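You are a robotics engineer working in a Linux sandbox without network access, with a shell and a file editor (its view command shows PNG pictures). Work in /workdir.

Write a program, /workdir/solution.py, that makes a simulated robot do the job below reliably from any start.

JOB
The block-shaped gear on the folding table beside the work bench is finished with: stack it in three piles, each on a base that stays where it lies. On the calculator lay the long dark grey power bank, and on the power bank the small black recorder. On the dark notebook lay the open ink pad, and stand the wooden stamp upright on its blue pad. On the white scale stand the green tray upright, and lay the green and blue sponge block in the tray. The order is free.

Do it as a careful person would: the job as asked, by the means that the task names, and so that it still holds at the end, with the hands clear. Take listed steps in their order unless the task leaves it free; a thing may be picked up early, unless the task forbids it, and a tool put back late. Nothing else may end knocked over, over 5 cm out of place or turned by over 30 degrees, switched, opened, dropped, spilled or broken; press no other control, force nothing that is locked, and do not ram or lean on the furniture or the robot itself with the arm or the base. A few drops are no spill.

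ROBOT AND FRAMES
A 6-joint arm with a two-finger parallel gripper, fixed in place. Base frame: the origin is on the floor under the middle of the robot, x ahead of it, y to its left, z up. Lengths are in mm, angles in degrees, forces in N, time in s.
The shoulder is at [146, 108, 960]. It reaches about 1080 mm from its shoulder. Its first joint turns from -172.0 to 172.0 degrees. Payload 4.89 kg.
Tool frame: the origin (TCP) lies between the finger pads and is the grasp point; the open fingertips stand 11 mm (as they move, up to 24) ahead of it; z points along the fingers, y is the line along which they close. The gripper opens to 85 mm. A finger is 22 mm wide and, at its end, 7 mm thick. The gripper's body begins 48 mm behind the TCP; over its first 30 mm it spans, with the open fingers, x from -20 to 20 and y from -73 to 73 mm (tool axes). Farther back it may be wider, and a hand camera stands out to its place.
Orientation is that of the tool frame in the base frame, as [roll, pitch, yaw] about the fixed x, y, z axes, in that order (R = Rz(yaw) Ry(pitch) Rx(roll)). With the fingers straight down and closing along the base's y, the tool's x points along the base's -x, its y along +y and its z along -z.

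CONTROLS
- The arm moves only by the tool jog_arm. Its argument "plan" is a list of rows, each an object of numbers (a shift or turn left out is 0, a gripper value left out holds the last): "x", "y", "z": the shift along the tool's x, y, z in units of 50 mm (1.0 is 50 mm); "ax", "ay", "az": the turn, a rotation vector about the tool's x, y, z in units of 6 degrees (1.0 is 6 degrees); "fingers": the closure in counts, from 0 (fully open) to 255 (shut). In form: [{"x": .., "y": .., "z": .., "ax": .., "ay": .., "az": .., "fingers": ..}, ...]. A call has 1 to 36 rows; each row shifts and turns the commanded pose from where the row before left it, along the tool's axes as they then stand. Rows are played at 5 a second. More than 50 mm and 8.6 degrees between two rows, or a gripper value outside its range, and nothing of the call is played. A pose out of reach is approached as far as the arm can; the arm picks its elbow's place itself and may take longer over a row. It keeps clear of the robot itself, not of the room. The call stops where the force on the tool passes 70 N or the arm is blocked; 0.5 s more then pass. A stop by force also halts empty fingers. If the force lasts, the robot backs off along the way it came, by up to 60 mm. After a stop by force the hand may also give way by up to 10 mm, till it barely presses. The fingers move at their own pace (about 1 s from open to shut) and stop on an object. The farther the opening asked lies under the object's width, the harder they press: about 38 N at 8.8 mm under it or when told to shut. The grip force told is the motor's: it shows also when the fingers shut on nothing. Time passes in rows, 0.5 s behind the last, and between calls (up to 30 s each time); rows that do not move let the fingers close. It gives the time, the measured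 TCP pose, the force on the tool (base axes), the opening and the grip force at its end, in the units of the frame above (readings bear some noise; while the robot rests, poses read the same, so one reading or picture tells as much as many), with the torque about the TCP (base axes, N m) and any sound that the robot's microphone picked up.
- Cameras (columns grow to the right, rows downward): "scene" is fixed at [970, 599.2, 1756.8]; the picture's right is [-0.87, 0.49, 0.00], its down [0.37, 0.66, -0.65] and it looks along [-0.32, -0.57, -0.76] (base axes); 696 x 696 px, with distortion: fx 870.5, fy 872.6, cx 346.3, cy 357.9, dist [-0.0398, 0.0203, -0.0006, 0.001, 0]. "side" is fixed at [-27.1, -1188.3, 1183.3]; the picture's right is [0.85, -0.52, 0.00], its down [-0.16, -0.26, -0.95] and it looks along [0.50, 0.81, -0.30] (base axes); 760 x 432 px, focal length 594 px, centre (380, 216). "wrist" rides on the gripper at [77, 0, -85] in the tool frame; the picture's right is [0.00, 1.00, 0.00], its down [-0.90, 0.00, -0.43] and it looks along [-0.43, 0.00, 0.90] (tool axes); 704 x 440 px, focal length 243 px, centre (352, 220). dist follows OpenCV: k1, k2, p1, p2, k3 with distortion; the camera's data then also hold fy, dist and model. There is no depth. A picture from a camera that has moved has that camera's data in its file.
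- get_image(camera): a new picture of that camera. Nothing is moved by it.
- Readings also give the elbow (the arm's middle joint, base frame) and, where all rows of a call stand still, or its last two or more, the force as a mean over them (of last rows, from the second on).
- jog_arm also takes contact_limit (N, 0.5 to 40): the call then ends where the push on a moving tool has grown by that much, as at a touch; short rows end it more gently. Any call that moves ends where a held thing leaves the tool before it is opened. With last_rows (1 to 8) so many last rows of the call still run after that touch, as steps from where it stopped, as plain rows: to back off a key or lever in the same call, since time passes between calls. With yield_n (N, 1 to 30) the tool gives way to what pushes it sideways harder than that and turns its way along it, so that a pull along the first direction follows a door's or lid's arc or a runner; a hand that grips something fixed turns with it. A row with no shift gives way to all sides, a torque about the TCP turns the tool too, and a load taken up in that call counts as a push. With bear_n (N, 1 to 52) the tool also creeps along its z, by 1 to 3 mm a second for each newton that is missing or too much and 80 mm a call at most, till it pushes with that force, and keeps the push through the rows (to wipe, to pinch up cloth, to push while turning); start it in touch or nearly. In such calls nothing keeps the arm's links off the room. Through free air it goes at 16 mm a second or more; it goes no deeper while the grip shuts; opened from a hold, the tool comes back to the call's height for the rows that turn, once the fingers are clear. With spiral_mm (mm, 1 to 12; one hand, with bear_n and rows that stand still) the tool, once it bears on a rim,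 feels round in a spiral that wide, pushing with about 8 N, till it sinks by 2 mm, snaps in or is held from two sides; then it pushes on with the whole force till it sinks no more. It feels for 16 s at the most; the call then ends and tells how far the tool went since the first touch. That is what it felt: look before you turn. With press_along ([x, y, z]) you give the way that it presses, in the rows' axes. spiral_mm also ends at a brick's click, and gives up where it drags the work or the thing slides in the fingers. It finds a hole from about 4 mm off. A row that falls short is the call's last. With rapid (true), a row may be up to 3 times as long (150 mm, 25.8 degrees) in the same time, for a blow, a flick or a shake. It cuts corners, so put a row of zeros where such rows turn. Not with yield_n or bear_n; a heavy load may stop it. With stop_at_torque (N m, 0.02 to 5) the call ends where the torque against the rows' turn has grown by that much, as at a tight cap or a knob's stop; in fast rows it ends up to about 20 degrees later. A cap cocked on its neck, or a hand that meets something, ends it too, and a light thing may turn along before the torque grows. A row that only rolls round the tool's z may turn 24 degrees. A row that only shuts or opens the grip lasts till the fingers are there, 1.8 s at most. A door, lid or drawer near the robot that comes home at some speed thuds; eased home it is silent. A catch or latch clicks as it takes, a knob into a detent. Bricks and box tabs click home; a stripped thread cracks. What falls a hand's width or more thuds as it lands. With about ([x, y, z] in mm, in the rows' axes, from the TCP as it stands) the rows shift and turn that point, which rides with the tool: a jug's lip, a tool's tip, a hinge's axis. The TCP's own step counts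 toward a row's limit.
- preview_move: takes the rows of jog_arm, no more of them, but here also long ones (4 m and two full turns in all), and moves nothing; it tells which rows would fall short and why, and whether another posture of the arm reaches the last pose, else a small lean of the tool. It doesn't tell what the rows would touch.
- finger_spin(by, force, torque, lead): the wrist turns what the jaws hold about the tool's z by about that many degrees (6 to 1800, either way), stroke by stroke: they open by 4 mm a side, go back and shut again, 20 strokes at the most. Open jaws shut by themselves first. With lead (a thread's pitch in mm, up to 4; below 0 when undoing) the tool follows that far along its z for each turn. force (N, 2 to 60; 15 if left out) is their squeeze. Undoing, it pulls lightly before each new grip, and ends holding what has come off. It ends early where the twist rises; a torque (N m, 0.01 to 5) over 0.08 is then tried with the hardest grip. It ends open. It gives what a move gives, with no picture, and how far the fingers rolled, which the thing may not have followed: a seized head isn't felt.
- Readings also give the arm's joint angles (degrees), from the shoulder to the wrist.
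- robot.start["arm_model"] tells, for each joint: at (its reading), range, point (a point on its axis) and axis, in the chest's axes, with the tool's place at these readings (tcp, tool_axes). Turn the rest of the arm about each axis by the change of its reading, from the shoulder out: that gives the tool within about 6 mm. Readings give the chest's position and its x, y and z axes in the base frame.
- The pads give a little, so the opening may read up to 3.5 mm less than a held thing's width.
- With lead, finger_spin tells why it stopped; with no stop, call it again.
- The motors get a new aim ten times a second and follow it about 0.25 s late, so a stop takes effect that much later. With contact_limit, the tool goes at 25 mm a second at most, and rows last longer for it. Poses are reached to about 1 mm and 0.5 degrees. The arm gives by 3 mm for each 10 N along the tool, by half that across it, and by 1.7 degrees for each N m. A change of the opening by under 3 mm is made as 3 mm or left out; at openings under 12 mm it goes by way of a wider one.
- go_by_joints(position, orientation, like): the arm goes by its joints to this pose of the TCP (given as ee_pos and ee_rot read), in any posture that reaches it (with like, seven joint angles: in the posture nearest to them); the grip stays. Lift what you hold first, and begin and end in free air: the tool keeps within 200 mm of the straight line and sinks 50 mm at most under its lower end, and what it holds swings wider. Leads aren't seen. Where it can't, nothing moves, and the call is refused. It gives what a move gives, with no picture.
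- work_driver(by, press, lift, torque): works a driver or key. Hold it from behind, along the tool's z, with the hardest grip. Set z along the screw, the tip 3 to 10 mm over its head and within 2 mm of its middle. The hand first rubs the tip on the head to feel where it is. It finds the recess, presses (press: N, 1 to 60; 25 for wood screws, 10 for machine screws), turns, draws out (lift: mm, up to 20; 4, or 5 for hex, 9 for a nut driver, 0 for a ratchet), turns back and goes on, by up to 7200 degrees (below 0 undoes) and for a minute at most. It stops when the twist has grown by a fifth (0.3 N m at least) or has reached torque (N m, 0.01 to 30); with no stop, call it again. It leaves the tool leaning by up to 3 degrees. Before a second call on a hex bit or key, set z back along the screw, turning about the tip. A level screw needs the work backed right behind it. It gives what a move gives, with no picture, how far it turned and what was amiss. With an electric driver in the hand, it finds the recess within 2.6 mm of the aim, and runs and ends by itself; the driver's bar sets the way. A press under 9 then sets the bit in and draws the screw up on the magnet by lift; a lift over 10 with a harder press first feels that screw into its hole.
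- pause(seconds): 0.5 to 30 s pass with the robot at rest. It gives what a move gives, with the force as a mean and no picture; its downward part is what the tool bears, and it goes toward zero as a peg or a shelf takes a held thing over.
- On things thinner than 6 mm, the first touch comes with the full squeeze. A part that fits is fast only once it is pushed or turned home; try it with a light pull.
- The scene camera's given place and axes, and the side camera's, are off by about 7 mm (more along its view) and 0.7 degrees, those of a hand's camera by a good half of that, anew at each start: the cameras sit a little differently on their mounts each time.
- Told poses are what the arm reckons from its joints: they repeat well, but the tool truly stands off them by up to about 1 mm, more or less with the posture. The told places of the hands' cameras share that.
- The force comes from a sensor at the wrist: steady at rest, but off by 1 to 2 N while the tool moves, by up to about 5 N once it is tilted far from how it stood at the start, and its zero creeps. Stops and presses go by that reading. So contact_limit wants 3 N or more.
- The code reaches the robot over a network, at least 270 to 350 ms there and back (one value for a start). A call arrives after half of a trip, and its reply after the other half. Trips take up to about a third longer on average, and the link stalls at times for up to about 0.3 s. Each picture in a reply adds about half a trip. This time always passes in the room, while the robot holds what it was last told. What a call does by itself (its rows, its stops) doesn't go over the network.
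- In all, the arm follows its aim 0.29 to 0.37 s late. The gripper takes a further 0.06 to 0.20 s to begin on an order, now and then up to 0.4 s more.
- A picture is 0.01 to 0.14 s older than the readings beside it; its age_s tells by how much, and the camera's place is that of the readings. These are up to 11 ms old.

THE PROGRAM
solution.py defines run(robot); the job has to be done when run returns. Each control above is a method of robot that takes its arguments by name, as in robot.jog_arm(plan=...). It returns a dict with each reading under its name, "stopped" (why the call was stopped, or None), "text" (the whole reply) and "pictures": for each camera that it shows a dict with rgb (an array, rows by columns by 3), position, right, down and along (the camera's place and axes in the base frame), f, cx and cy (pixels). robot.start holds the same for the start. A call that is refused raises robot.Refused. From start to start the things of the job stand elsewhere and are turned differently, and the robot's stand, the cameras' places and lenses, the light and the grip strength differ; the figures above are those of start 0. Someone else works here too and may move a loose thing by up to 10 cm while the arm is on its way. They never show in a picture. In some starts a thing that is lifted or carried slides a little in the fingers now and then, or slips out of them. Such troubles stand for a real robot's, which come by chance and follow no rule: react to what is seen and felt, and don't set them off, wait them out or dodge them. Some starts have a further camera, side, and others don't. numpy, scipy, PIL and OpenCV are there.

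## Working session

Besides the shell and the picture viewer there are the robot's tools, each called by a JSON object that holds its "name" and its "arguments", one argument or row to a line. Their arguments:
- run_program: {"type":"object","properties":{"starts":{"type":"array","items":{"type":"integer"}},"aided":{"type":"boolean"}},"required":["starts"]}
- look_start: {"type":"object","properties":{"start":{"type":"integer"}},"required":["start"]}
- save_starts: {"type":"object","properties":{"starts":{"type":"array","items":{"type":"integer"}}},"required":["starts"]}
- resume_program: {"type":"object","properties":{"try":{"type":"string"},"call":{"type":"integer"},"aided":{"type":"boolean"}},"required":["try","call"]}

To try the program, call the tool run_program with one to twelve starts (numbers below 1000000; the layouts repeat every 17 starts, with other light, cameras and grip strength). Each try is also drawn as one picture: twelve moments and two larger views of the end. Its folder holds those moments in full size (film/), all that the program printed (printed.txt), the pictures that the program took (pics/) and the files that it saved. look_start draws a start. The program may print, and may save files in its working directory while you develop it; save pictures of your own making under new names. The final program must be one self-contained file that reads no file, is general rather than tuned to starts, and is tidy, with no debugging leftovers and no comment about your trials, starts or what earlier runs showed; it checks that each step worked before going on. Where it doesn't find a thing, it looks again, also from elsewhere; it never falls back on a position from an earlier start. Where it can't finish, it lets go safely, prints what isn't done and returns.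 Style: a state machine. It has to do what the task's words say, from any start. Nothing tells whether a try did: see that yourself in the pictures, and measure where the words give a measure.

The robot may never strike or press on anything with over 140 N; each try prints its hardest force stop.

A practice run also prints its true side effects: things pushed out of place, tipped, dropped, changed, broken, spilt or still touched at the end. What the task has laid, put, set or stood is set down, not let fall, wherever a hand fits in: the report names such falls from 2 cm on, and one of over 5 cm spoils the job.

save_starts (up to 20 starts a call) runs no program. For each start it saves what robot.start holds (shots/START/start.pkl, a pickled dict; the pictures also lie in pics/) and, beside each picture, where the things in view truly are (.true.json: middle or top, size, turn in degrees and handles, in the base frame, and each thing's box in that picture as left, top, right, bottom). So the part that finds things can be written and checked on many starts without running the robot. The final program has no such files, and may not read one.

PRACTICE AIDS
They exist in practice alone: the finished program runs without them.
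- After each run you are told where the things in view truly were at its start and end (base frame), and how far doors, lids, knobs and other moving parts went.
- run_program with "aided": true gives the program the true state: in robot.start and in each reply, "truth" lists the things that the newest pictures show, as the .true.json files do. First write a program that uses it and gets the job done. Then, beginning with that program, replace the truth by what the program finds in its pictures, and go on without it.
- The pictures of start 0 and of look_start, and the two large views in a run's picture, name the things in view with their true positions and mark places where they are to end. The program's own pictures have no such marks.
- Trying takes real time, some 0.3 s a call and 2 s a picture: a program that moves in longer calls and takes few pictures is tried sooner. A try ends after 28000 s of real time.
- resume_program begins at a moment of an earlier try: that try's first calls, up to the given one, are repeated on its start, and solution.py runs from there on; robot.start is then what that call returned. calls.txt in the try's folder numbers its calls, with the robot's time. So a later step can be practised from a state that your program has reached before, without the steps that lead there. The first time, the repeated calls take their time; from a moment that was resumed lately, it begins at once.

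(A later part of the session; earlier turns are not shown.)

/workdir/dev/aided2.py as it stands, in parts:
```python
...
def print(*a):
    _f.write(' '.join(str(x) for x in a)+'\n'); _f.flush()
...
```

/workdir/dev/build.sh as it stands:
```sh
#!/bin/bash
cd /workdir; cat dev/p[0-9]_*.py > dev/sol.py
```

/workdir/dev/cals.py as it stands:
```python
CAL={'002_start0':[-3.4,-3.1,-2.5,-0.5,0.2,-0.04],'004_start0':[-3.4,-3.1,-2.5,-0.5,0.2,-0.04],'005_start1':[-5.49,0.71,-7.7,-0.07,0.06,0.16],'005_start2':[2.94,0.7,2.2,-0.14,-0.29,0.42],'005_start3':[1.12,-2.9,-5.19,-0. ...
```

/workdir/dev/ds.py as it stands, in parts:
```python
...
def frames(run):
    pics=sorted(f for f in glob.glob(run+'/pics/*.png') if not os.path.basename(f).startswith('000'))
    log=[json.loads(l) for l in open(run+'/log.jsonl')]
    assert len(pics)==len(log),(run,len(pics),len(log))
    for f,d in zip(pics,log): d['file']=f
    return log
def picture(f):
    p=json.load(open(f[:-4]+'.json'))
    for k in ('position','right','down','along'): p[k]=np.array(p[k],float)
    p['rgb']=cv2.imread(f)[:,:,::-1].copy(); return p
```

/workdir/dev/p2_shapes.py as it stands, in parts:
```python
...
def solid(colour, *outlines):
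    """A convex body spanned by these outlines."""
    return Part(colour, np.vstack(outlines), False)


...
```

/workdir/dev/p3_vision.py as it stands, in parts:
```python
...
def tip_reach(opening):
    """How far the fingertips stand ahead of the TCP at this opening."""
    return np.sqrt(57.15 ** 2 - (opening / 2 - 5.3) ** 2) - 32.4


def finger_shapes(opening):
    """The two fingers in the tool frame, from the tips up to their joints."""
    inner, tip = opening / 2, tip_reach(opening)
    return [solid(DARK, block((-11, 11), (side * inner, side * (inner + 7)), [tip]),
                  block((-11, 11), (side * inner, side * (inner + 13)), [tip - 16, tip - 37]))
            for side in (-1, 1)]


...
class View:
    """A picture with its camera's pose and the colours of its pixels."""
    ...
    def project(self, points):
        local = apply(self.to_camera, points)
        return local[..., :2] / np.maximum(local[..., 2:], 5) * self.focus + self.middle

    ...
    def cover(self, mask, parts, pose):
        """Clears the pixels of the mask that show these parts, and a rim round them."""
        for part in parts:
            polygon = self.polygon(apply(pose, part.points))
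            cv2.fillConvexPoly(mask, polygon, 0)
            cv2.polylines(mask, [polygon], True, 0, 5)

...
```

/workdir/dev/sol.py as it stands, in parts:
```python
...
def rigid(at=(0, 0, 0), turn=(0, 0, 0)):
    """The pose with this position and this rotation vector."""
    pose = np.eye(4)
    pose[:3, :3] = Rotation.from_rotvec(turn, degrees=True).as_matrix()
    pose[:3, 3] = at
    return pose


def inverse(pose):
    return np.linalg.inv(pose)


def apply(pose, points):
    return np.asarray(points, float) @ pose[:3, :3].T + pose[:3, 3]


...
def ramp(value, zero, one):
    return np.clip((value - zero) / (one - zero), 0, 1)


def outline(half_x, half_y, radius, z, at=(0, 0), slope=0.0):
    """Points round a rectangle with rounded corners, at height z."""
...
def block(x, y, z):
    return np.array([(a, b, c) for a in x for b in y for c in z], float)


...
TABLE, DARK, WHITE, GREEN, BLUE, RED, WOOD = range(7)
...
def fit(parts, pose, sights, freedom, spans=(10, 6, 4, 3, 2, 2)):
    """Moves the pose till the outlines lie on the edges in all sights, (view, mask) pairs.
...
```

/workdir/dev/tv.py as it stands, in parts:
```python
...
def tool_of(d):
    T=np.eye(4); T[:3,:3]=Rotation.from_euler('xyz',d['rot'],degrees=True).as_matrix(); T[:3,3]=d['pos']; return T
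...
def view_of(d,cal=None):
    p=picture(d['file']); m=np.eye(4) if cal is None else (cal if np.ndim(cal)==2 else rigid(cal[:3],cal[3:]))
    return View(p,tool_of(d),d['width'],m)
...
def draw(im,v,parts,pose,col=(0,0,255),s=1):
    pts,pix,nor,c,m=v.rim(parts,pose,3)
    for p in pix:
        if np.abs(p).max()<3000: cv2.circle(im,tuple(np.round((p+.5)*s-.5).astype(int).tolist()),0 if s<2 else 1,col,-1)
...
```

```bash
cd /workdir && cat dev/p3_vision.py dev/ds.py dev/cals.py dev/tv.py dev/m.py
```

```text
# ---------------------------------------------------------------- pictures

def tip_reach(opening):
    """How far the fingertips stand ahead of the TCP at this opening."""
    return np.sqrt(57.15 ** 2 - (opening / 2 - 5.3) ** 2) - 32.4


def finger_shapes(opening):
    """The two fingers in the tool frame, from the tips up to their joints."""
    inner, tip = opening / 2, tip_reach(opening)
    return [solid(DARK, block((-11, 11), (side * inner, side * (inner + 7)), [tip]),
                  block((-11, 11), (side * inner, side * (inner + 13)), [tip - 16, tip - 37]))
            for side in (-1, 1)]


def linkage_shapes(opening):
    """The rest of the hand, as far as its camera sees it."""
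    inner, tip = opening / 2, tip_reach(opening)
    links = [solid(DARK, block((-20, 20), (side * (inner - 3), side * (inner + 29)), [tip - 36]),
                   block((-20, 20), (side * 5, side * 66), [-70])) for side in (-1, 1)]
    return links + [solid(DARK, block((-16, 16), (-22, 22), [-66]), disc(38, -84))]


def classify(rgb):
    """How well each pixel fits each colour, from 0 to 1, in the order of the colours."""
    smooth = cv2.GaussianBlur(rgb.astype(np.float32) / 255, (0, 0), 0.8)
    hue, sat, val = cv2.split(cv2.cvtColor(smooth, cv2.COLOR_RGB2HSV))
    hue = np.where(hue > 320, hue - 360, hue)

    def band(a, b, c, d):
        return np.minimum(ramp(hue, a, b), ramp(hue, d, c))

    yellow = band(30, 36, 58, 68) * ramp(sat, 0.28, 0.42) * ramp(val, 0.2, 0.35)
    green = band(70, 95, 165, 180) * ramp(sat, 0.12, 0.25) * ramp(val, 0.08, 0.16)
    blue = band(195, 208, 235, 250) * ramp(sat, 0.3, 0.45) * ramp(val, 0.2, 0.35)
    red = band(-30, -15, 8, 18) * ramp(sat, 0.2, 0.35) * ramp(val, 0.35, 0.5)
    white = ramp(sat, 0.38, 0.26) * ramp(val, 0.5, 0.75) * (1 - green)
    dark = ramp(sat * val, 0.28, 0.16) * ramp(val, 0.9, 0.6) * (1 - green) * (1 - blue)

    def table_mean(channel):
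        weight = cv2.blur(yellow * ramp(sat, 0.4, 0.55), (101, 101)) + 1e-3
        total = cv2.blur(yellow * ramp(sat, 0.4, 0.55) * channel, (101, 101))
        return (total + 1e-3 * np.average(channel, weights=yellow + 1e-6)) / weight

    redder = ramp(table_mean(hue) - hue, 3, 9)
    paler = ramp(sat / (table_mean(sat) + 1e-3), 0.85, 0.65)
    wood = (np.maximum(redder, paler * ramp(table_mean(hue) - hue, -2, 4)) * band(0, 14, 46, 55)
            * ramp(sat, 0.08, 0.2) * ramp(val, 0.3, 0.45))
    return np.stack([yellow * (1 - wood), dark, white, green, blue, red, wood]).astype(np.float32)


def sample(image, pixels):
    """The image's values at these pixels, an array of rows by columns by 2."""
    return cv2.remap(image, pixels.astype(np.float32), None, cv2.INTER_LINEAR)


class View:
    """A picture with its camera's pose and the colours of its pixels."""

    def __init__(self, picture, tool=None, opening=None, mount=np.eye(4)):
        told = np.eye(4)
        axes = np.stack([picture[name] for name in ("right", "down", "along")], 1)
        told[:3, :3] = Rotation.from_matrix(axes).as_matrix()
        told[:3, 3] = picture["position"]
        self.told, self.tool, self.opening = told, tool, opening
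        self.rgb = np.asarray(picture["rgb"])
        self.focus = np.array([picture["f"], picture.get("fy", picture["f"])])
        self.middle = np.array([picture["cx"], picture["cy"]]) - 0.5
        self.colours = classify(self.rgb)
        lab = cv2.cvtColor(self.rgb.astype(np.float32) / 255, cv2.COLOR_RGB2Lab)
        self.lab = cv2.GaussianBlur(lab, (0, 0), 0.7)
        self.set_mount(mount)

    def set_mount(self, mount):
        """Corrects the camera's told pose and masks what the hand hides."""
        self.camera = self.told @ mount
        self.to_camera = inverse(self.camera)
        self.eye = self.camera[:3, 3]
        self.clear = np.zeros(self.rgb.shape[:2], np.uint8)
        self.clear[2:-2, 2:-2] = 1
        if self.tool is not None:
            hand = finger_shapes(self.opening) + linkage_shapes(self.opening)
            self.cover(self.clear, hand, self.tool)

    def project(self, points):
        local = apply(self.to_camera, points)
        return local[..., :2] / np.maximum(local[..., 2:], 5) * self.focus + self.middle

    def polygon(self, points):
        pixels = np.clip(self.project(points), -8000, 8000)
        return cv2.convexHull(np.round(pixels).astype(np.int32))

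    def cover(self, mask, parts, pose):
        """Clears the pixels of the mask that show these parts, and a rim round them."""
        for part in parts:
            polygon = self.polygon(apply(pose, part.points))
            cv2.fillConvexPoly(mask, polygon, 0)
            cv2.polylines(mask, [polygon], True, 0, 5)

    def without(self, things):
        """The mask of the pixels that neither the hand nor these things hide."""
        mask = self.clear.copy()
        for thing in things:
            self.cover(mask, thing.parts, thing.pose)
        return mask

    def rim(self, parts, pose, spacing=4.0):
        """Points on the outlines of the parts: (points, pixels, normals, colours, of marks)."""
        from_above = (self.eye - pose[:3, 3]) @ pose[:3, 2] > 40
        shown = [part for part in parts if from_above or not part.is_mark]
        corners = [apply(pose, part.points) for part in shown]
        bodies = np.zeros((len(shown), *self.clear.shape), bool)
        pieces = []
        for number, (part, points) in enumerate(zip(shown, corners)):
            pixels = self.project(points)
            hull = cv2.convexHull(pixels.astype(np.float32), returnPoints=False)[:, 0]
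            following = np.roll(hull, -1)
            sides = pixels[following] - pixels[hull]
            spans = length(sides) + 1e-6
            ends = np.cumsum(spans)
            along = np.linspace(0, ends[-1], int(np.clip(ends[-1] / spacing, 8, 160)), False)
            side = np.searchsorted(ends, along, "right")
            share = (1 - (ends[side] - along) / spans[side])[:, None]
            on_rim = points[hull[side]] * (1 - share) + points[following[side]] * share
            normals = sides[side][:, ::-1] * [1, -1] / spans[side][:, None]
            pieces.append([on_rim, self.project(on_rim), normals, pixels[hull]])
        kept = []
        for part, (points, pixels, normals, own) in zip(shown, pieces):
            free = np.ones(len(points), bool)
            for other, (*_, hull) in zip(shown, pieces):
                if hull is not own and not (part.is_mark or other.is_mark):
                    free &= ~inside(hull, pixels + 1.5 * normals)
            count = free.sum()
            kept.append((points[free], pixels[free], normals[free],
                         np.full(count, part.colour), np.full(count, part.is_mark)))
        return [np.concatenate(column) for column in zip(*kept)]

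    def edges(self, pixels, normals, colours, span):
        """The best edge within span pixels along each normal: (offset, strength)."""
        steps = np.arange(-span - 3.0, span + 3.5, 0.5)
        lines = pixels[:, None] + steps[:, None] * normals[:, None]
        lab = sample(self.lab, lines)
        fits = np.zeros(lines.shape[:2], np.float32)
        for colour in np.unique(colours):
            fits[colours == colour] = sample(self.colours[colour], lines[colours == colour])
        contrast = length(lab[:, 7:-3] - lab[:, 3:-7])
        inner, outer = fits[:, :-10], fits[:, 10:]
        peak = np.zeros(contrast.shape, bool)
        peak[:, 1:-1] = ((contrast[:, 1:-1] >= contrast[:, :-2])
                         & (contrast[:, 1:-1] > contrast[:, 2:]))
        strength = peak * contrast / (contrast + 8) * (0.3 + 0.7 * inner) * (1 - 0.6 * outer)
        offsets = steps[5:-5]
        best = np.argmax(strength * np.exp(-0.5 * (offsets / span) ** 2), 1)
        best, rows = np.clip(best, 1, len(offsets) - 2), np.arange(len(best))
        before, at, after = (contrast[rows, best + k] for k in (-1, 0, 1))
        between = np.clip((after - before) / (2 * (2 * at - before - after) + 1e-6), -1, 1)
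        return offsets[best] + between / 2, strength[rows, best]


def inside(polygon, points):
    """Which points lie within this convex, counter-clockwise polygon."""
    sides = np.roll(polygon, -1, 0) - polygon
    away = points[..., None, :] - polygon
    return (sides[:, 0] * away[..., 1] - sides[:, 1] * away[..., 0] >= 0).all(-1)


def shows(mask, pixels):
    """Which of these pixels the mask leaves free."""
    column, row = np.round(np.clip(pixels, 0, np.array(mask.shape[::-1]) - 1)).astype(int).T
    return mask[row, column] > 0


# ---------------------------------------------------------------- fitting shapes

FLAT = np.array([50, 50, 1e-3, 1e-3, 1e-3, 30])
LOOSE = np.array([50, 50, 15, 15, 15, 30])


def fit(parts, pose, sights, freedom, spans=(10, 6, 4, 3, 2, 2)):
    """Moves the pose till the outlines lie on the edges in all sights, (view, mask) pairs.

    freedom tells how far it may shift along and turn about each of the base's axes.
    """
    moved = np.zeros(6)
    for span in spans:
        normal, pull = np.diag(freedom ** -2.0), -moved * freedom ** -2.0
        for view, mask in sights:
            points, pixels, normals, colours, _ = view.rim(parts, pose)
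            seen = shows(mask, pixels)
            if seen.sum() < 6:
                continue
            points, pixels, normals = points[seen], pixels[seen], normals[seen]
            offsets, strength = view.edges(pixels, normals, colours[seen], span)
            slopes = np.stack([((view.project(points + step) - pixels) * normals).sum(1)
                               for step in np.eye(3)], 1)
            slopes = np.c_[slopes, np.radians(np.cross(points - pose[:3, 3], slopes))]
            left = offsets
            for _ in range(3):
                weights = strength / (1 + (left / (0.15 * span + 0.4)) ** 2)
                left = offsets - slopes @ np.linalg.solve(
                    normal + slopes.T * weights @ slopes, pull + slopes.T * weights @ offsets)
            normal, pull = normal + slopes.T * weights @ slopes, pull + slopes.T * weights @ offsets
        step = np.linalg.solve(normal, pull)
        pose = rigid(pose[:3, 3] + step[:3], step[3:]) @ shifted(pose, -pose[:3, 3])
        moved += step
    return pose

import json,glob,os,cv2,numpy as np
def frames(run):
    pics=sorted(f for f in glob.glob(run+'/pics/*.png') if not os.path.basename(f).startswith('000'))
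    log=[json.loads(l) for l in open(run+'/log.jsonl')]
    assert len(pics)==len(log),(run,len(pics),len(log))
    for f,d in zip(pics,log): d['file']=f
    return log
def picture(f):
    p=json.load(open(f[:-4]+'.json'))
    for k in ('position','right','down','along'): p[k]=np.array(p[k],float)
    p['rgb']=cv2.imread(f)[:,:,::-1].copy(); return p
CAL={'002_start0':[-3.4,-3.1,-2.5,-0.5,0.2,-0.04],'004_start0':[-3.4,-3.1,-2.5,-0.5,0.2,-0.04],'005_start1':[-5.49,0.71,-7.7,-0.07,0.06,0.16],'005_start2':[2.94,0.7,2.2,-0.14,-0.29,0.42],'005_start3':[1.12,-2.9,-5.19,-0.2,0.21,0.08],'005_start4':[-1.65,-2.85,1.14,-0.35,-0.23,-0.17],'005_start5':[6.66,-2.52,-4.4,-0.01,-0.06,0.29],'005_start6':[-2.97,-0.08,6.59,0.37,-0.02,-0.25]}
import sys; sys.path.insert(0,'/workdir/dev')
from ds import *
from cals import CAL
import sol
from sol import *
NAMES={'calculator':'calculator','notebook':'notebook','power bank':'power bank','recorder':'small recorder','ink pad':'ink pad','stamp':'rubber stamp','tray':'green parts tray','sponge':'sponge','scale':'kitchen scale pan_top'}
def tool_of(d):
    T=np.eye(4); T[:3,:3]=Rotation.from_euler('xyz',d['rot'],degrees=True).as_matrix(); T[:3,3]=d['pos']; return T
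MOUNT0=None
def view_of(d,cal=None):
    p=picture(d['file']); m=np.eye(4) if cal is None else (cal if np.ndim(cal)==2 else rigid(cal[:3],cal[3:]))
    return View(p,tool_of(d),d['width'],m)
def true_poses(truth):
    T={t['name']+('_top' if 'top' in t else ''):t for t in truth}; out={}
    for n,k in NAMES.items():
        if k not in T: continue
        t=T[k]
        if n=='scale': P=rigid([*t['top'][:2],700],[0,0,t['yaw']])@rigid([0,-18,0]); tilt=0
        elif n=='sponge':
            c=np.array(t['corners'])[:,:2]; e=max([c[1]-c[0],c[2]-c[1]],key=np.linalg.norm)
            P=rigid([*t['centre'][:2],t['centre'][2]-16],[0,0,np.degrees(np.arctan2(e[1],e[0]))-90]); tilt=0 if t['top_z']-t['centre'][2]<18 else 9
        else:
            P=rigid([*t['centre'][:2],t['foot_top_z'][0] if t['tilt']==0 else t['centre'][2]-t['size'][2]/2],[0,0,t['yaw']]); tilt=t['tilt']
        out[n]=(P,tilt)
    return out
def draw(im,v,parts,pose,col=(0,0,255),s=1):
    pts,pix,nor,c,m=v.rim(parts,pose,3)
    for p in pix:
        if np.abs(p).max()<3000: cv2.circle(im,tuple(np.round((p+.5)*s-.5).astype(int).tolist()),0 if s<2 else 1,col,-1)
def big(v,s): return cv2.resize(v.rgb[:,:,::-1],None,fx=s,fy=s,interpolation=cv2.INTER_CUBIC)
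import sys,cv2,numpy as np
out=sys.argv[1]; cols=int(sys.argv[2]); sc=float(sys.argv[3]); ims=[cv2.imread(f) for f in sys.argv[4:]]
h=max(i.shape[0] for i in ims); w=max(i.shape[1] for i in ims)
L=[]
for i,f in zip(ims,sys.argv[4:]):
    c=np.zeros((h,w,3),np.uint8); c[:i.shape[0],:i.shape[1]]=i
    c=cv2.resize(c,None,fx=sc,fy=sc,interpolation=cv2.INTER_AREA if sc<1 else cv2.INTER_CUBIC)
    cv2.putText(c,'/'.join(f.split('/')[-3::2]),(4,14),0,.45,(0,255,255),1); L.append(c)
while len(L)%cols: L.append(np.zeros_like(L[0]))
cv2.imwrite(out,np.vstack([np.hstack(L[i:i+cols]) for i in range(0,len(L),cols)]))
```

```bash
cd /workdir && cat dev/aided2.py && cat dev/selfcal.py && ls runs/005_start1 runs/005_start1/pics | head -80; mkdir -p /tmp/v
```

```text
import numpy as np, cv2, pickle, json
from scipy.spatial.transform import Rotation as Rot
def pose_of(r):
    return np.array(r['ee_pos'],float), Rot.from_euler('xyz',r['ee_rot'],degrees=True).as_matrix()
def rz(a): return Rot.from_euler('z',a,degrees=True).as_matrix()
def down(yaw,lean=0):
    return rz(yaw)@np.diag([-1.,1,-1])@Rot.from_euler('y',lean,degrees=True).as_matrix()
def wrap(a,m=360): return (a+m/2)%m-m/2
def tip(w): return 11+np.sqrt(57.15**2-(w/2-5.3)**2)-43.4
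def counts(w): return int(np.clip(round((85.1-w)/0.3337),0,255))
_f=open('out.txt','w')
def print(*a):
    _f.write(' '.join(str(x) for x in a)+'\n'); _f.flush()
class Arm:
    def __init__(s,robot):
        s.r=robot; s.last=robot.start; s.p,s.R=pose_of(s.last); s.T={}; s.upd(robot.start); s.log=open('log.jsonl','w'); s.held=None
    def upd(s,r):
        for t in r.get('truth',[]): s.T[t['name']+('_top' if 'top' in t else '')]=t
        if 'sponge' in s.T and 'yaw' not in s.T['sponge']:
            c=np.array(s.T['sponge']['corners'])[:,:2]; e=[c[1]-c[0],c[2]-c[1]]; e=max(e,key=np.linalg.norm)
            s.T['sponge']['yaw']=float(np.degrees(np.arctan2(e[1],e[0]))-90)
    def go(s,p1,R1,step=45,w=None,tag='',**kw):
        p1=np.array(p1,float); p0,R0=s.p,s.R
        rv=Rot.from_matrix(R0.T@R1).as_rotvec()
        n=int(max(1,np.ceil(np.linalg.norm(p1-p0)/step),np.ceil(np.degrees(np.linalg.norm(rv))/8)))
        out=[];R=R0
        for i in range(n):
            d=R.T@(p1-p0)/n/50; a=np.degrees(rv)/n/6
            out.append(dict(x=d[0],y=d[1],z=d[2],ax=a[0],ay=a[1],az=a[2]))
            if w is not None: out[-1]['fingers']=counts(w)
            R=R@Rot.from_rotvec(rv/n).as_matrix()
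        rows=[{k:float(v) for k,v in r.items()} for r in out]
        s.p,s.R=p1,R1
        for i in range(0,len(rows),36):
            s.last=s.r.jog_arm(plan=rows[i:i+36],**kw)
            if s.last['stopped']:
                s.p,s.R=pose_of(s.last); break
        q,Q=pose_of(s.last); r=s.last
        if np.linalg.norm(q-s.p)>2 and not r['stopped']: s.p,s.R=q,Q
        print('  go',tag,np.round(p1,1),'err',np.round(q-p1,1),'F',r['ft_force'],r['wrist_torque'],'w',r['width'],r['grasp_force'],'t',r['t'],r['stopped'] or '',r.get('sound',''),[k for k in r if k not in ('stopped', 'text', 't', 'ee_pos', 'ee_rot', 'ft_force', 'wrist_torque', 'width', 'grasp_force', 'joint angles', 'elbow', "joints allow a turn about the tool's z of", 'chest position', 'chest axes', 'truth', 'pictures')] or '')
        return r
    def grip(s,w):
        r=s.last=s.r.jog_arm(plan=[dict(fingers=counts(w))])
        print('  grip',w,r['width'],r['grasp_force'],r['ft_force'],r['t'],r['stopped'] or '')
        return r
    def pic(s,tag,cam='wrist'):
        old=dict(s.T); r=s.r.get_image(camera=cam); s.upd(r)
        for k,t in s.T.items():
            if k in old and 'centre' in t and k!=s.held and 'key' not in k and np.linalg.norm(np.subtract(t['centre'],old[k]['centre']))>4: print('CHANGE',tag,k,old[k]['centre'],old[k].get('yaw'),'->',t['centre'],t.get('yaw'),t.get('tilt'),'tcp',s.last['ee_pos'])
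        if s.held:
            t=s.T[s.held]; q,Q=pose_of(s.last); print('  INHAND',tag,np.round(Q.T@(t['centre']-q)),'tilt',t.get('tilt'),'w',s.last['width'])
        s.log.write(json.dumps(dict(tag=tag,cam=cam,truth=r['truth'],pos=s.last['ee_pos'],rot=s.last['ee_rot'],width=s.last['width'],t=s.last['t']))+'\n'); s.log.flush()
        return r
def loc(t,x,y):
    return np.array(t.get('centre',t.get('top')))[:2]+rz(t['yaw'])[:2,:2]@[x,y]

JOBS=[('ink pad','notebook',(0,-35),90,72,6,85,0),
      ('green parts tray','kitchen scale pan_top',(0,-50),90,3,13,30,0),
      ('sponge','green parts tray',(0,0),0,54,12,74,48),
      ('power bank','calculator',(0,0),0,78,6,85,0),
      ('small recorder','power bank',(0,0),0,60,8,74,0),
      ('rubber stamp','ink pad_top',(0,0),0,52,7,66,0)]
TOP={'notebook':713,'kitchen scale pan_top':718,'calculator':716,'power bank':744,'green parts tray':722,'ink pad_top':727}
def ctr(t): return np.array(t.get('centre',t.get('top')))
def run(robot):
    a=Arm(robot); T=a.T
    a.go([a.p[0],a.p[1],1000],down(0))
    x0=T['green parts tray']['centre'][0]; y0=T['green parts tray']['centre'][1]
    for y in (-200,100,400):
        a.go([x0-90,y0+y,1000],down(0)); a.pic('survey')
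    a.go([x0+130,y0+450,900],down(0)); a.pic('survey')
    a.go([x0-70,y0+350,900],down(0))
    for name,base,g,ax,w,th,op,sq in JOBS:
      for attempt in range(4):
        print('JOB',name,attempt); a.held=None
        t=dict(T[name]); old=ctr(t)
        if name=='green parts tray': g=min([(0,50),(0,-50)],key=lambda g:loc(t,*g)[0])
        xy=loc(t,*g); yaw=wrap(t['yaw']+ax-90,180)
        R0=down(yaw)
        if name=='green parts tray': R0=Rot.from_rotvec(-np.sign(g[1])*np.radians(10)*rz(t['yaw'])[:,0]).as_matrix()@R0
        z0=t['foot_top_z'][0] if 'foot_top_z' in t else t['top_z']-32
        P=np.array([*xy,z0+th+tip(w)]); up=-R0[:,2]
        if name=='green parts tray': P[:2]+=rz(t['yaw'])[:2,1]*np.sign(g[1])*3.5
        a.go([*xy,a.p[2]],down(yaw),w=85); a.go([*xy,830],down(yaw)); a.pic('hover '+name)
        if np.linalg.norm(ctr(T[name])-old)>3: a.go([*xy,850],down(yaw)); continue
        if t.get('tilt',0)>10: print('TILTED',t); a.go([*xy,850],down(yaw)); break
        a.go(P+up*(38 if name!='rubber stamp' else 70),R0,w=op); a.pic('near '+name)
        if np.linalg.norm(ctr(T[name])-old)>3: a.go([*xy,850],down(yaw)); continue
        r=a.go(P,R0,step=5,contact_limit=6); a.pic('around '+name)
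        if np.linalg.norm(ctr(T[name])-old)>3 or r['stopped']: a.go([*xy,850],down(yaw)); continue
        r=a.grip(sq); a.held=name
        zc={'ink pad':805,'green parts tray':815,'sponge':815,'power bank':810,'small recorder':825,'rubber stamp':825}[name]
        r=a.go(P+[0,0,25],R0,step=10,tag='lift'); a.pic('lifted '+name)
        def gone(r): return r['stopped'] or r['grasp_force']<3 or r['width']<w/2
        def lost():
            print('LOST',a.last['text'][:400]); a.pic('lost '+name); print(T[name]); a.held=None; a.grip(85); a.go([*a.p[:2],850],a.R); a.go([min(a.p[0],x0-70),a.p[1],880],down(0)); a.pic('lost '+name)
        if gone(r): lost(); continue
        r=a.go([*P[:2],zc],R0,step=25,tag='lift')
        if gone(r): lost(); continue
        b=dict(T[base]); ok=False
        for k in range(3):
            b=dict(T[base]); byaw=b['yaw']; old=ctr(b)
            if name in ('sponge','green parts tray'): byaw+=90
            opts=[byaw+d for d in ((0,180) if name!='ink pad' else (0,90,180,270))]
            def cost(o):
                c=abs(wrap(yaw+wrap(o-t['yaw'])))
                if name=='ink pad': c+=-4*(rz(o)[:2,:2]@g)@[-.7,1]
                return c
            o=min(opts,key=cost); D=rz(o-t['yaw'])
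            Q=ctr(b)+D@(P-ctr(t)); R=D@R0
            if k==0:
                mid=Rot.from_rotvec(Rot.from_matrix(R0@down(0).T).as_rotvec()/2).as_matrix()@down(0)
                r=a.go([x0-90,Q[1]-60 if Q[0]>x0+50 else (Q[1]+P[1])/2,zc],down(0) if name!='green parts tray' else R0,tag='carry'); a.pic('mid '+name)
                if gone(r): break
            r=a.go([*Q[:2],zc],R,tag='carry'); a.pic('over '+name)
            if gone(r): break
            if np.linalg.norm(ctr(T[base])-old)<3: ok=True; break
        if not ok: lost(); continue
        Q[2]=TOP[base]+P[2]-z0
        if base in('calculator','power bank'): R=Rot.from_rotvec(np.radians(3.1)*rz(T['calculator']['yaw'])[:,0]).as_matrix()@R
        r=a.go(Q+[0,0,12],R,step=25)
        if gone(r): lost(); continue
        a.go(Q-[0,0,8],R,step=1.5,contact_limit=4,tag='set')
        a.pic('set '+name); a.held=None
        a.grip(min(85,w+16)); a.go(a.p-R[:,2]*(35 if name!='rubber stamp' else 70),R,step=15); a.go([*Q[:2],860],R,w=85); a.pic('placed '+name); print('  placed',T[name]['centre'],T[name].get('tilt'),ctr(T[base]))
        if Q[0]>x0+50: a.go([x0-70,y0+350,860],down(0))
        else: a.go([min(Q[0],x0-70),Q[1],860],down(0))
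        break
    a.go([x0-80,y0+250,950],down(0)); a.pic('end'); a.pic('end','scene')
# development only: hand-eye error of a run from feature matches between its wrist pictures
import sys,json,glob,os,numpy as np,cv2
sys.path.insert(0,'/workdir/dev')
from ds import *
from scipy.spatial.transform import Rotation as Rot
from scipy.optimize import least_squares
def axes(p):
    A=np.stack([p['right'],p['down'],p['along']],1); u,s,v=np.linalg.svd(A); return u@v
def corr(p,c):
    A=axes(p); return p['position']+A@c[:3], A@Rot.from_rotvec(np.radians(c[3:])).as_matrix()
def calib(files):
    P=[picture(f) for f in files]; sift=cv2.SIFT_create(contrastThreshold=0.02); K=[]
    for p in P:
        g=cv2.cvtColor(p['rgb'],cv2.COLOR_RGB2GRAY); m=np.full(g.shape,255,np.uint8); m[255:]=0
        k,d=sift.detectAndCompute(g,m); K.append((np.array([x.pt for x in k])+0.5-0.25,d))
    M=[]
    for i in range(len(P)):
        for j in range(i+1,len(P)):
            if np.linalg.norm(P[i]['position']-P[j]['position'])<15: continue
            ms=cv2.BFMatcher().knnMatch(K[i][1],K[j][1],k=2)
            for a,b in ms:
                if a.distance<.7*b.distance: M.append((i,j,*K[i][0][a.queryIdx],*K[j][0][a.trainIdx]))
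    M=np.array(M); I=M[:,0].astype(int); J=M[:,1].astype(int); f=P[0]['f']
    def res(c,full=False):
        C=[corr(p,c) for p in P]; O=np.array([x[0] for x in C]); A=np.array([x[1] for x in C])
        def ray(I,uv):
            r=np.c_[(uv-[352,220])/f,np.ones(len(uv))]; r=np.einsum('nij,nj->ni',A[I],r); return r/np.linalg.norm(r,axis=1)[:,None]
        a,b=ray(I,M[:,2:4]),ray(J,M[:,4:6]); n=np.cross(a,b); nn=np.linalg.norm(n,axis=1); d=O[J]-O[I]
        e=(d*n).sum(1)/nn; t=(np.cross(d,b)*n).sum(1)/nn**2; X=O[I]+t[:,None]*a
        return (e,X,nn) if full else e
    e,X,nn=res(np.zeros(6),True); ok=(abs(e)<15)&(X[:,2]>670)&(X[:,2]<800)&(nn>.1)
    M,I,J=M[ok],I[ok],J[ok]
    r=least_squares(lambda c:np.r_[res(c),c/[4,4,4,.4,.4,.4]*.7],np.zeros(6),loss='cauchy',f_scale=.7)
    e,X,nn=res(r.x,True); print(len(e),np.median(abs(e)),np.round(r.x,2),np.round(np.sqrt(np.diag(np.linalg.inv(r.jac.T@r.jac)))*.7,2))
    return r.x
if __name__=='__main__':
    for run in sys.argv[1:]:
        fs=sorted(glob.glob(run+'/pics/*wrist.png')); print(run); calib(fs[:60])
runs/005_start1:
calls.txt
film
film.png
log.jsonl
out.txt
pics
printed.txt
solution.py

runs/005_start1/pics:
000_scene.json
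000_scene.png
000_side.json
000_side.png
000_wrist.json
000_wrist.png
003_wrist.json
003_wrist.png
006_wrist.json
006_wrist.png
008_wrist.json
008_wrist.png
011_wrist.json
011_wrist.png
016_wrist.json
016_wrist.png
018_wrist.json
018_wrist.png
021_wrist.json
021_wrist.png
024_wrist.json
024_wrist.png
028_wrist.json
028_wrist.png
031_wrist.json
031_wrist.png
034_wrist.json
034_wrist.png
039_wrist.json
039_wrist.png
044_wrist.json
044_wrist.png
047_wrist.json
047_wrist.png
049_wrist.json
049_wrist.png
053_wrist.json
053_wrist.png
057_wrist.json
057_wrist.png
060_wrist.json
060_wrist.png
064_wrist.json
064_wrist.png
069_wrist.json
069_wrist.png
074_wrist.json
074_wrist.png
076_wrist.json
076_wrist.png
079_wrist.json
079_wrist.png
082_wrist.json
082_wrist.png
086_wrist.json
086_wrist.png
089_wrist.json
089_wrist.png
092_wrist.json
092_wrist.png
097_wrist.json
097_wrist.png
102_wrist.json
102_wrist.png
104_wrist.json
104_wrist.png
107_wrist.json
107_wrist.png
110_wrist.json
```

View /workdir/start0/pics/000_scene.png

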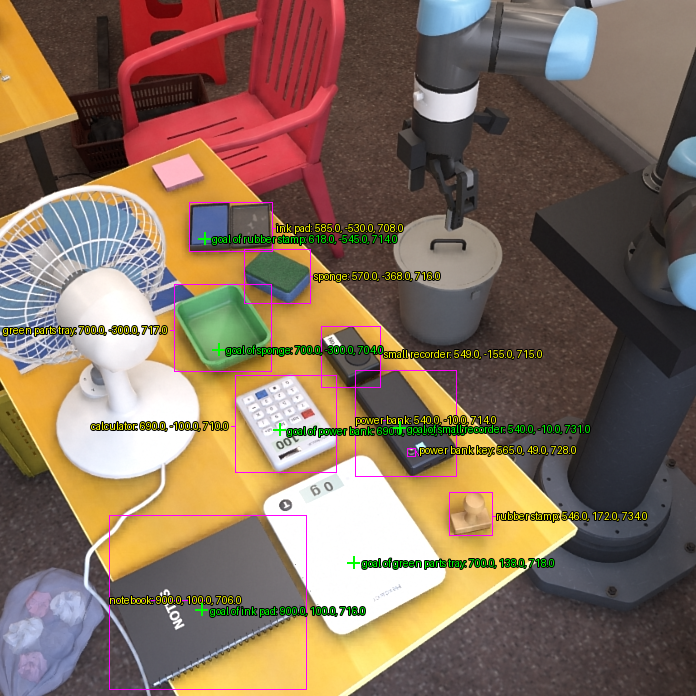

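View /workdir/start0/pics/000_wrist.png

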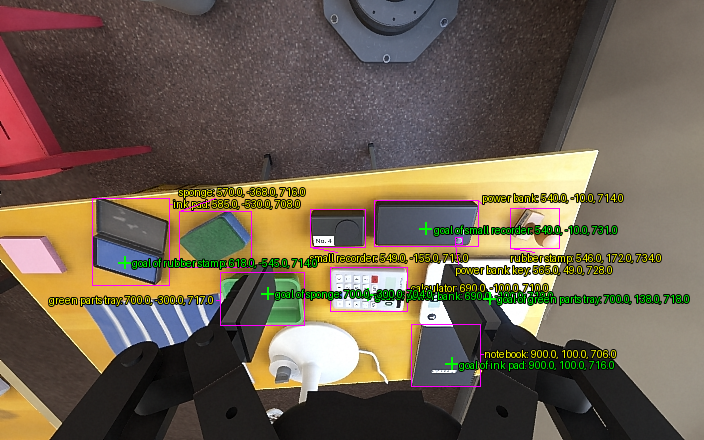

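```bash
cd /workdir && cat > dev/fing.py <<'E'
import sys; sys.path.insert(0,'/workdir/dev')
from tv import *
ims=[]
for run in ['005_start1','005_start2','005_start5','005_start6']:
    F=[d for d in frames('runs/'+run) if d['cam']=='wrist' and d['width']>84.5 and d['tag'].split()[0] in('survey','hover','placed','end')]
    A=np.stack([cv2.imread(d['file']) for d in F]); M=np.percentile(A,90,axis=0).astype(np.uint8)
    v=view_of(F[0],CAL[run]); s=4
    cv2.imwrite(f'/tmp/v/max_{run}.png',M)
    g=(255*(M/255.)**0.6).astype(np.uint8)
    im=cv2.resize(g,None,fx=s,fy=s,interpolation=cv2.INTER_CUBIC)
    for part in finger_shapes(85.1):
        p=v.project(apply(v.tool,part.points))
        for q in p: cv2.circle(im,tuple(np.round((q+.5)*s-.5).astype(int).tolist()),2,(0,0,255),-1)
    ims.append(np.hstack([im[240*s:390*s,160*s:300*s],im[240*s:390*s,410*s:550*s]]))
cv2.imwrite('/tmp/v/a.png',np.vstack(ims[:2])); cv2.imwrite('/tmp/v/b.png',np.vstack(ims[2:]))
E
dev/build.sh; python dev/fing.py
```

```text
(no output)
```

View /tmp/v/a.png

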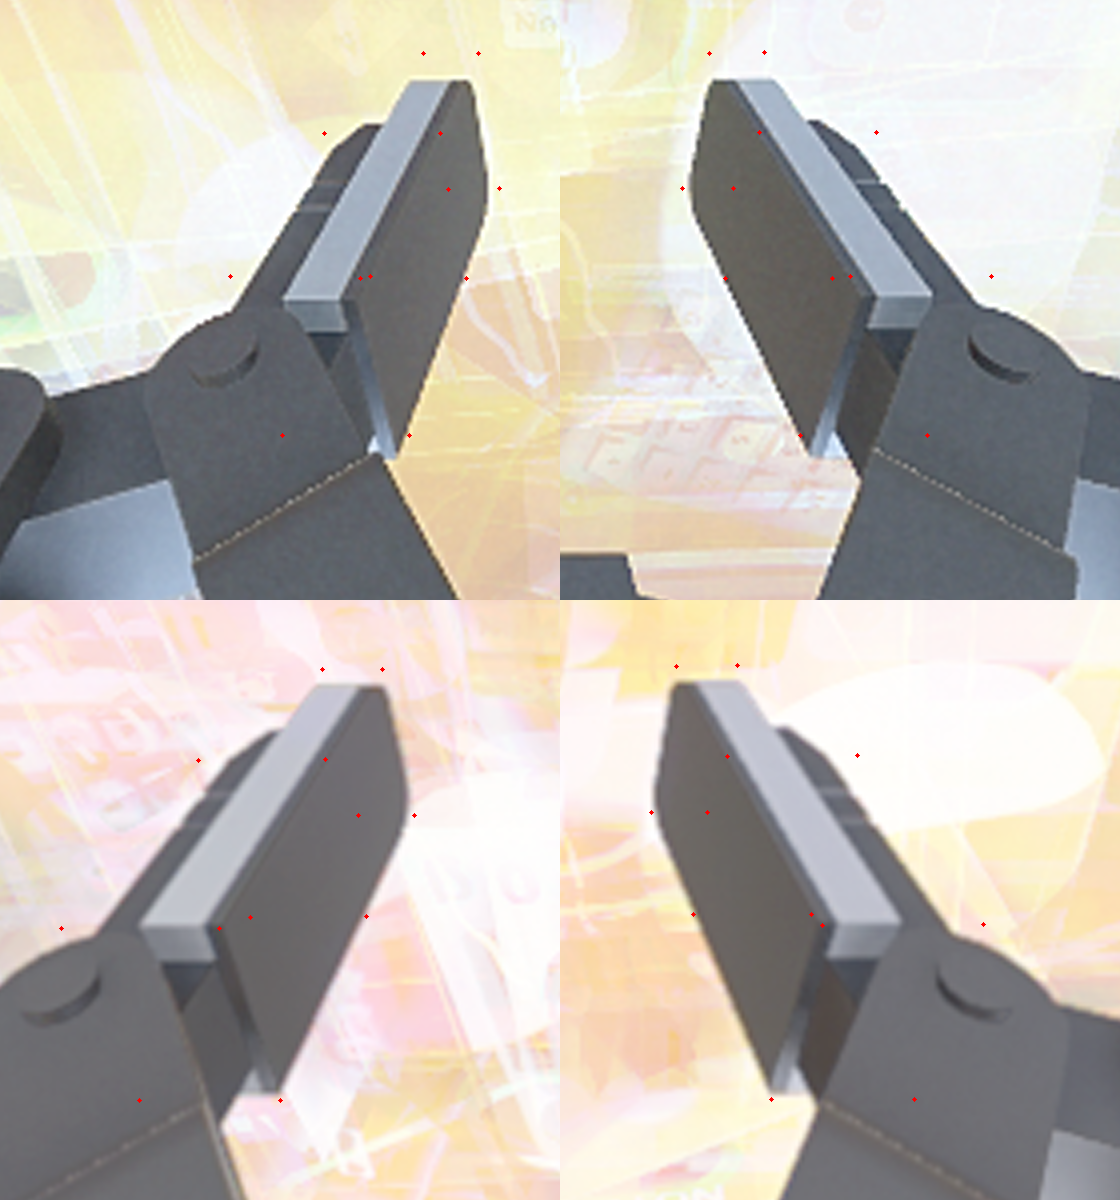

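```bash
cd /workdir && cat > dev/fing2.py <<'E'
import sys; sys.path.insert(0,'/workdir/dev')
from tv import *
def pads(opening,r=4,th=7.3,dt=0,di=0):
    plate=outline(11,18.75,r,0,(0,tip_reach(opening)+dt-18.75))
    return [solid(DARK,*[plate[:,[0,2,1]]+[0,s*(opening/2+di+y),0] for y in (0,th)]) for s in(-1,1)]
def calib(run,**kw):
    F=[d for d in frames('runs/'+run) if d['cam']=='wrist' and d['tag'] in('survey',)]
    p=picture(F[0]['file']); p['rgb']=np.max([picture(d['file'])['rgb'] for d in F],0)
    T=tool_of(F[0]); v=View(p); v.colours[DARK]=ramp(v.lab[...,0],60,35)
    mask=np.ones(p['rgb'].shape[:2],np.uint8); P=pads(85.1,**kw); pose=T
    for spans in((20,14,10,6),(4,3,2,2)):
        mask[:]=1
        tip=tip_reach(85.1)
        v.cover(mask,[solid(DARK,block((-11,11),(s*48,s*70),(tip-8,tip-60)),block((0,11),(s*40,),(tip-36,tip-60))) for s in(-1,1)],pose)
        pose=fit(P,pose,[(v,mask)],np.array([5,5,5,.01,.01,.01]),spans)
    m=inverse(v.told)@T@inverse(pose)@v.told
    return v,P,pose,m,mask
if __name__=='__main__':
  ims=[]
  for run in list(CAL)[1:]:
    v,P,pose,m,mask=calib(run); c=np.array(CAL[run]); C=rigid(c[:3],c[3:])
    T=tool_of([d for d in frames('runs/'+run) if d['tag']=='survey'][0])
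    tcp=apply(inverse(v.told@m),T[:3,3]); e=apply(inverse(T),apply(v.told@C,tcp))
    print(run,np.round(m[:3,3],1),c,'tcp diff (tool)',np.round(e,1))
    s=4; im=cv2.resize((255*(v.rgb[:,:,::-1]/255.)**.6*(0.7+0.3*mask[...,None])).astype(np.uint8),None,fx=s,fy=s,interpolation=cv2.INTER_CUBIC); draw(im,v,P,pose,s=s)
    ims.append(np.hstack([im[240*s:390*s,190*s:300*s],im[240*s:390*s,410*s:520*s]]))
  cv2.imwrite('/tmp/v/a.png',np.vstack([np.hstack(ims[1:3]),np.hstack(ims[4:6])]))
E
python dev/fing2.py
```

```text
004_start0 [-3.7 -1.3 -3.4] [-3.4  -3.1  -2.5  -0.5   0.2  -0.04] tcp diff (tool) [0.5 0.8 0.9]
005_start1 [-5.1 -0.3 -5.1] [-5.49  0.71 -7.7  -0.07  0.06  0.16] tcp diff (tool) [ 0.1 -0.3 -2.9]
005_start2 [2.1 1.1 2.4] [ 2.94  0.7   2.2  -0.14 -0.29  0.42] tcp diff (tool) [ 0.3  0.1 -0.2]
005_start3 [ 1.2 -3.8 -2.2] [ 1.12 -2.9  -5.19 -0.2   0.21  0.08] tcp diff (tool) [ 0.2  0.2 -3.3]
005_start4 [-2.  -2.8  1.9] [-1.65 -2.85  1.14 -0.35 -0.23 -0.17] tcp diff (tool) [-0.1  0.1 -1.1]
005_start5 [ 6.4 -2.3 -3.1] [ 6.66 -2.52 -4.4  -0.01 -0.06  0.29] tcp diff (tool) [ 0.8 -0.  -1.1]
005_start6 [-2.3 -0.6  8.5] [-2.97 -0.08  6.59  0.37 -0.02 -0.25] tcp diff (tool) [ 0.9 -0.5 -1.5]
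```

View /tmp/v/a.png

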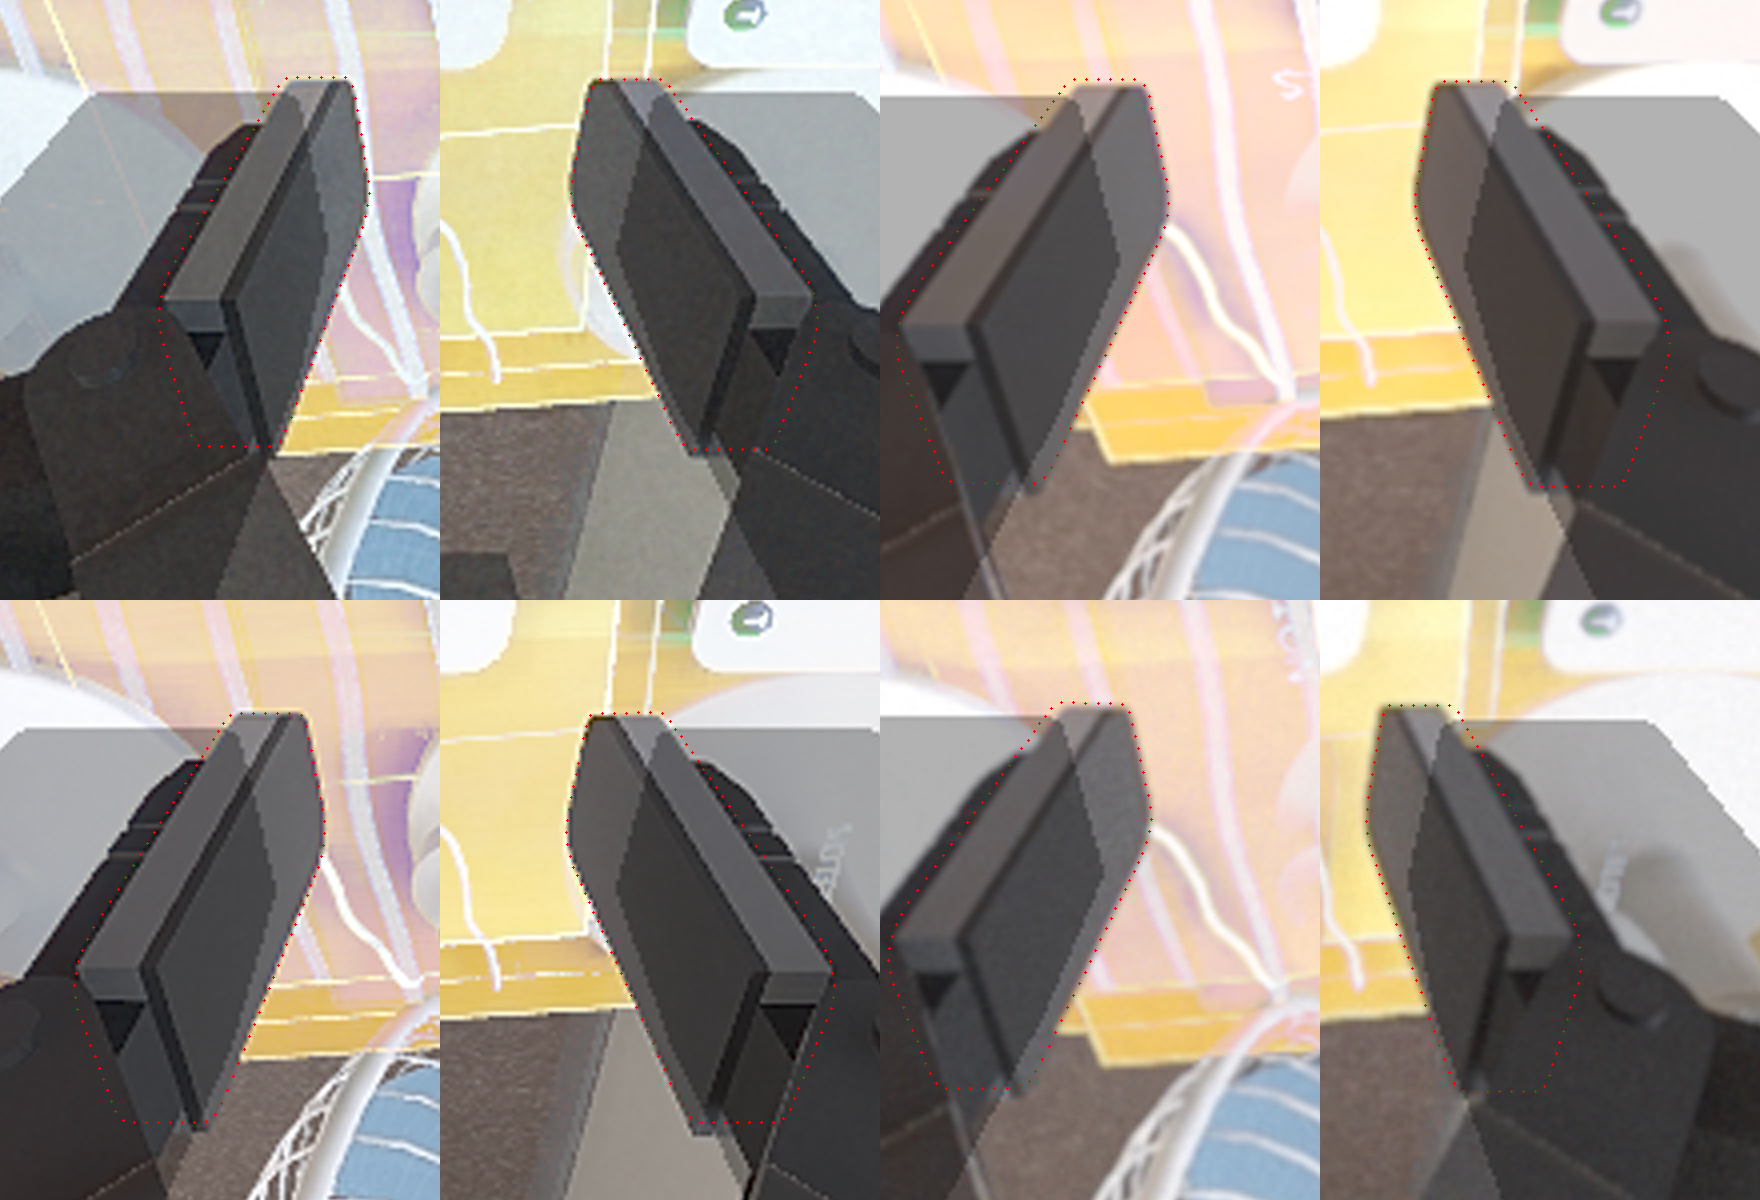

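```bash
cd /workdir && python - <<'E'
import re
s=open('dev/p3_vision.py').read()
a=s.index('def finger_shapes'); b=s.index('def classify')
s=s[:a]+'''def pad_shapes(opening):
    """The two finger pads in the tool frame."""
    plate = outline(11, 18.75, 3.5, 0, (0, tip_reach(opening) - 18.75))[:, [0, 2, 1]]
    return [solid(DARK, plate + (0, side * opening / 2, 0), plate + (0, side * (opening / 2 + 7), 0))
            for side in (-1, 1)]


def linkage_shapes(opening):
    """What the hand camera sees of the gripper behind its pads."""
    inner, tip = opening / 2, tip_reach(opening)
    parts = [solid(DARK, block((-30, 15), (-20, 20), (-75, -90)), block((-18, 15), (-14, 14), [-50]))]
    for side in (-1, 1):
        back = side * np.array([inner + 7, inner + 13])
        knuckle = block((-20, 20), side * np.array([inner + 7, inner + 18]), (tip - 39, tip - 50))
        parts += [solid(DARK, block((-8, 8), back, (tip - 8, tip - 45))),
                  solid(DARK, knuckle, block((-20, 20), side * np.array([5, 20]), [-80])),
                  solid(DARK, block((-14, 14), side * np.array([inner + 10, inner + 37]), [tip - 43]),
                        block((-14, 14), side * np.array([25, 70]), [-90]))]
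    return parts


'''+s[b:]
s=s.replace('finger_shapes(self.opening) +','pad_shapes(self.opening) +').replace('        bodies = np.zeros((len(shown), *self.clear.shape), bool)\n','')
s+='''

def measure_mount(views):
    """The hand camera's shift on its mount, from where it sees the open finger pads."""
    first = views[0]
    backlit = View({**first.picture, "rgb": np.max([view.rgb for view in views], 0)})
    backlit.colours[DARK] = ramp(backlit.lab[..., 0], 60, 35)
    seen_at = first.tool
    for spans in ((20, 14, 10, 6), (4, 3, 2, 2)):
        mask = np.ones_like(backlit.clear)
        backlit.cover(mask, linkage_shapes(first.opening), seen_at)
        seen_at = fit(pad_shapes(first.opening), seen_at, [(backlit, mask)], UNTURNED, spans)
    return inverse(first.told) @ first.tool @ inverse(seen_at) @ first.told
'''
s=s.replace("LOOSE = np.array([50, 50, 15, 15, 15, 30])","LOOSE = np.array([50, 50, 15, 15, 15, 30])\nUNTURNED = np.array([5, 5, 5, 1e-3, 1e-3, 1e-3])")
s=s.replace("self.told, self.tool, self.opening = told, tool, opening","self.picture, self.told, self.tool, self.opening = picture, told, tool, opening")
open('dev/p3_vision.py','w').write(s)
E
dev/build.sh
cat >> dev/tv.py <<'E'
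_M={}
def mount_of(run):
    if run not in _M: _M[run]=measure_mount([view_of(d) for d in frames('runs/'+run) if d['tag']=='survey'])
    return _M[run]
RUNS=['004_start0']+['005_start%d'%i for i in range(1,7)]
E
cat > /tmp/t.py <<'E'
import sys; sys.path.insert(0,'/workdir/dev')
from tv import *
for run in RUNS: print(run,np.round(mount_of(run)[:3,3],1),CAL[run][:3])
ims=[]
for run in ['005_start1','005_start6']:
  F=frames('runs/'+run)
  for tag in ['hover sponge','over rubber stamp','over green parts tray']:
    d=[d for d in F if d['tag']==tag][0]; v=view_of(d,mount_of(run))
    im=(255*(v.rgb[:,:,::-1]/255.)**.6).astype(np.uint8).copy(); c,_=cv2.findContours(v.clear,cv2.RETR_LIST,cv2.CHAIN_APPROX_NONE); cv2.drawContours(im,c,-1,(0,0,255)); ims.append(im[200:])
cv2.imwrite('/tmp/v/a.png',np.hstack([np.vstack(ims[:3]),np.vstack(ims[3:])]))
E
python /tmp/t.py
```

```text
Traceback (most recent call last):
  File "/tmp/t.py", line 3, in <module>
    for run in RUNS: print(run,np.round(mount_of(run)[:3,3],1),CAL[run][:3])
                                        ~~~~~~~~^^^^^
  File "/workdir/dev/tv.py", line 33, in mount_of
    if run not in _M: _M[run]=measure_mount([view_of(d) for d in frames('runs/'+run) if d['tag']=='survey'])
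                              ~~~~~~~~~~~~~^^^^^^^^^^^^^^^^^^^^^^^^^^^^^^^^^^^^^^^^^^^^^^^^^^^^^^^^^^^^^^^^^
  File "/workdir/dev/sol.py", line 353, in measure_mount
    backlit = View({**first.picture, "rgb": np.max([view.rgb for view in views], 0)})
                                            ~~~~~~^^^^^^^^^^^^^^^^^^^^^^^^^^^^^^^^^
ValueError: setting an array element with a sequence. The requested array has an inhomogeneous shape after 1 dimensions. The detected shape was (5,) + inhomogeneous part.
```

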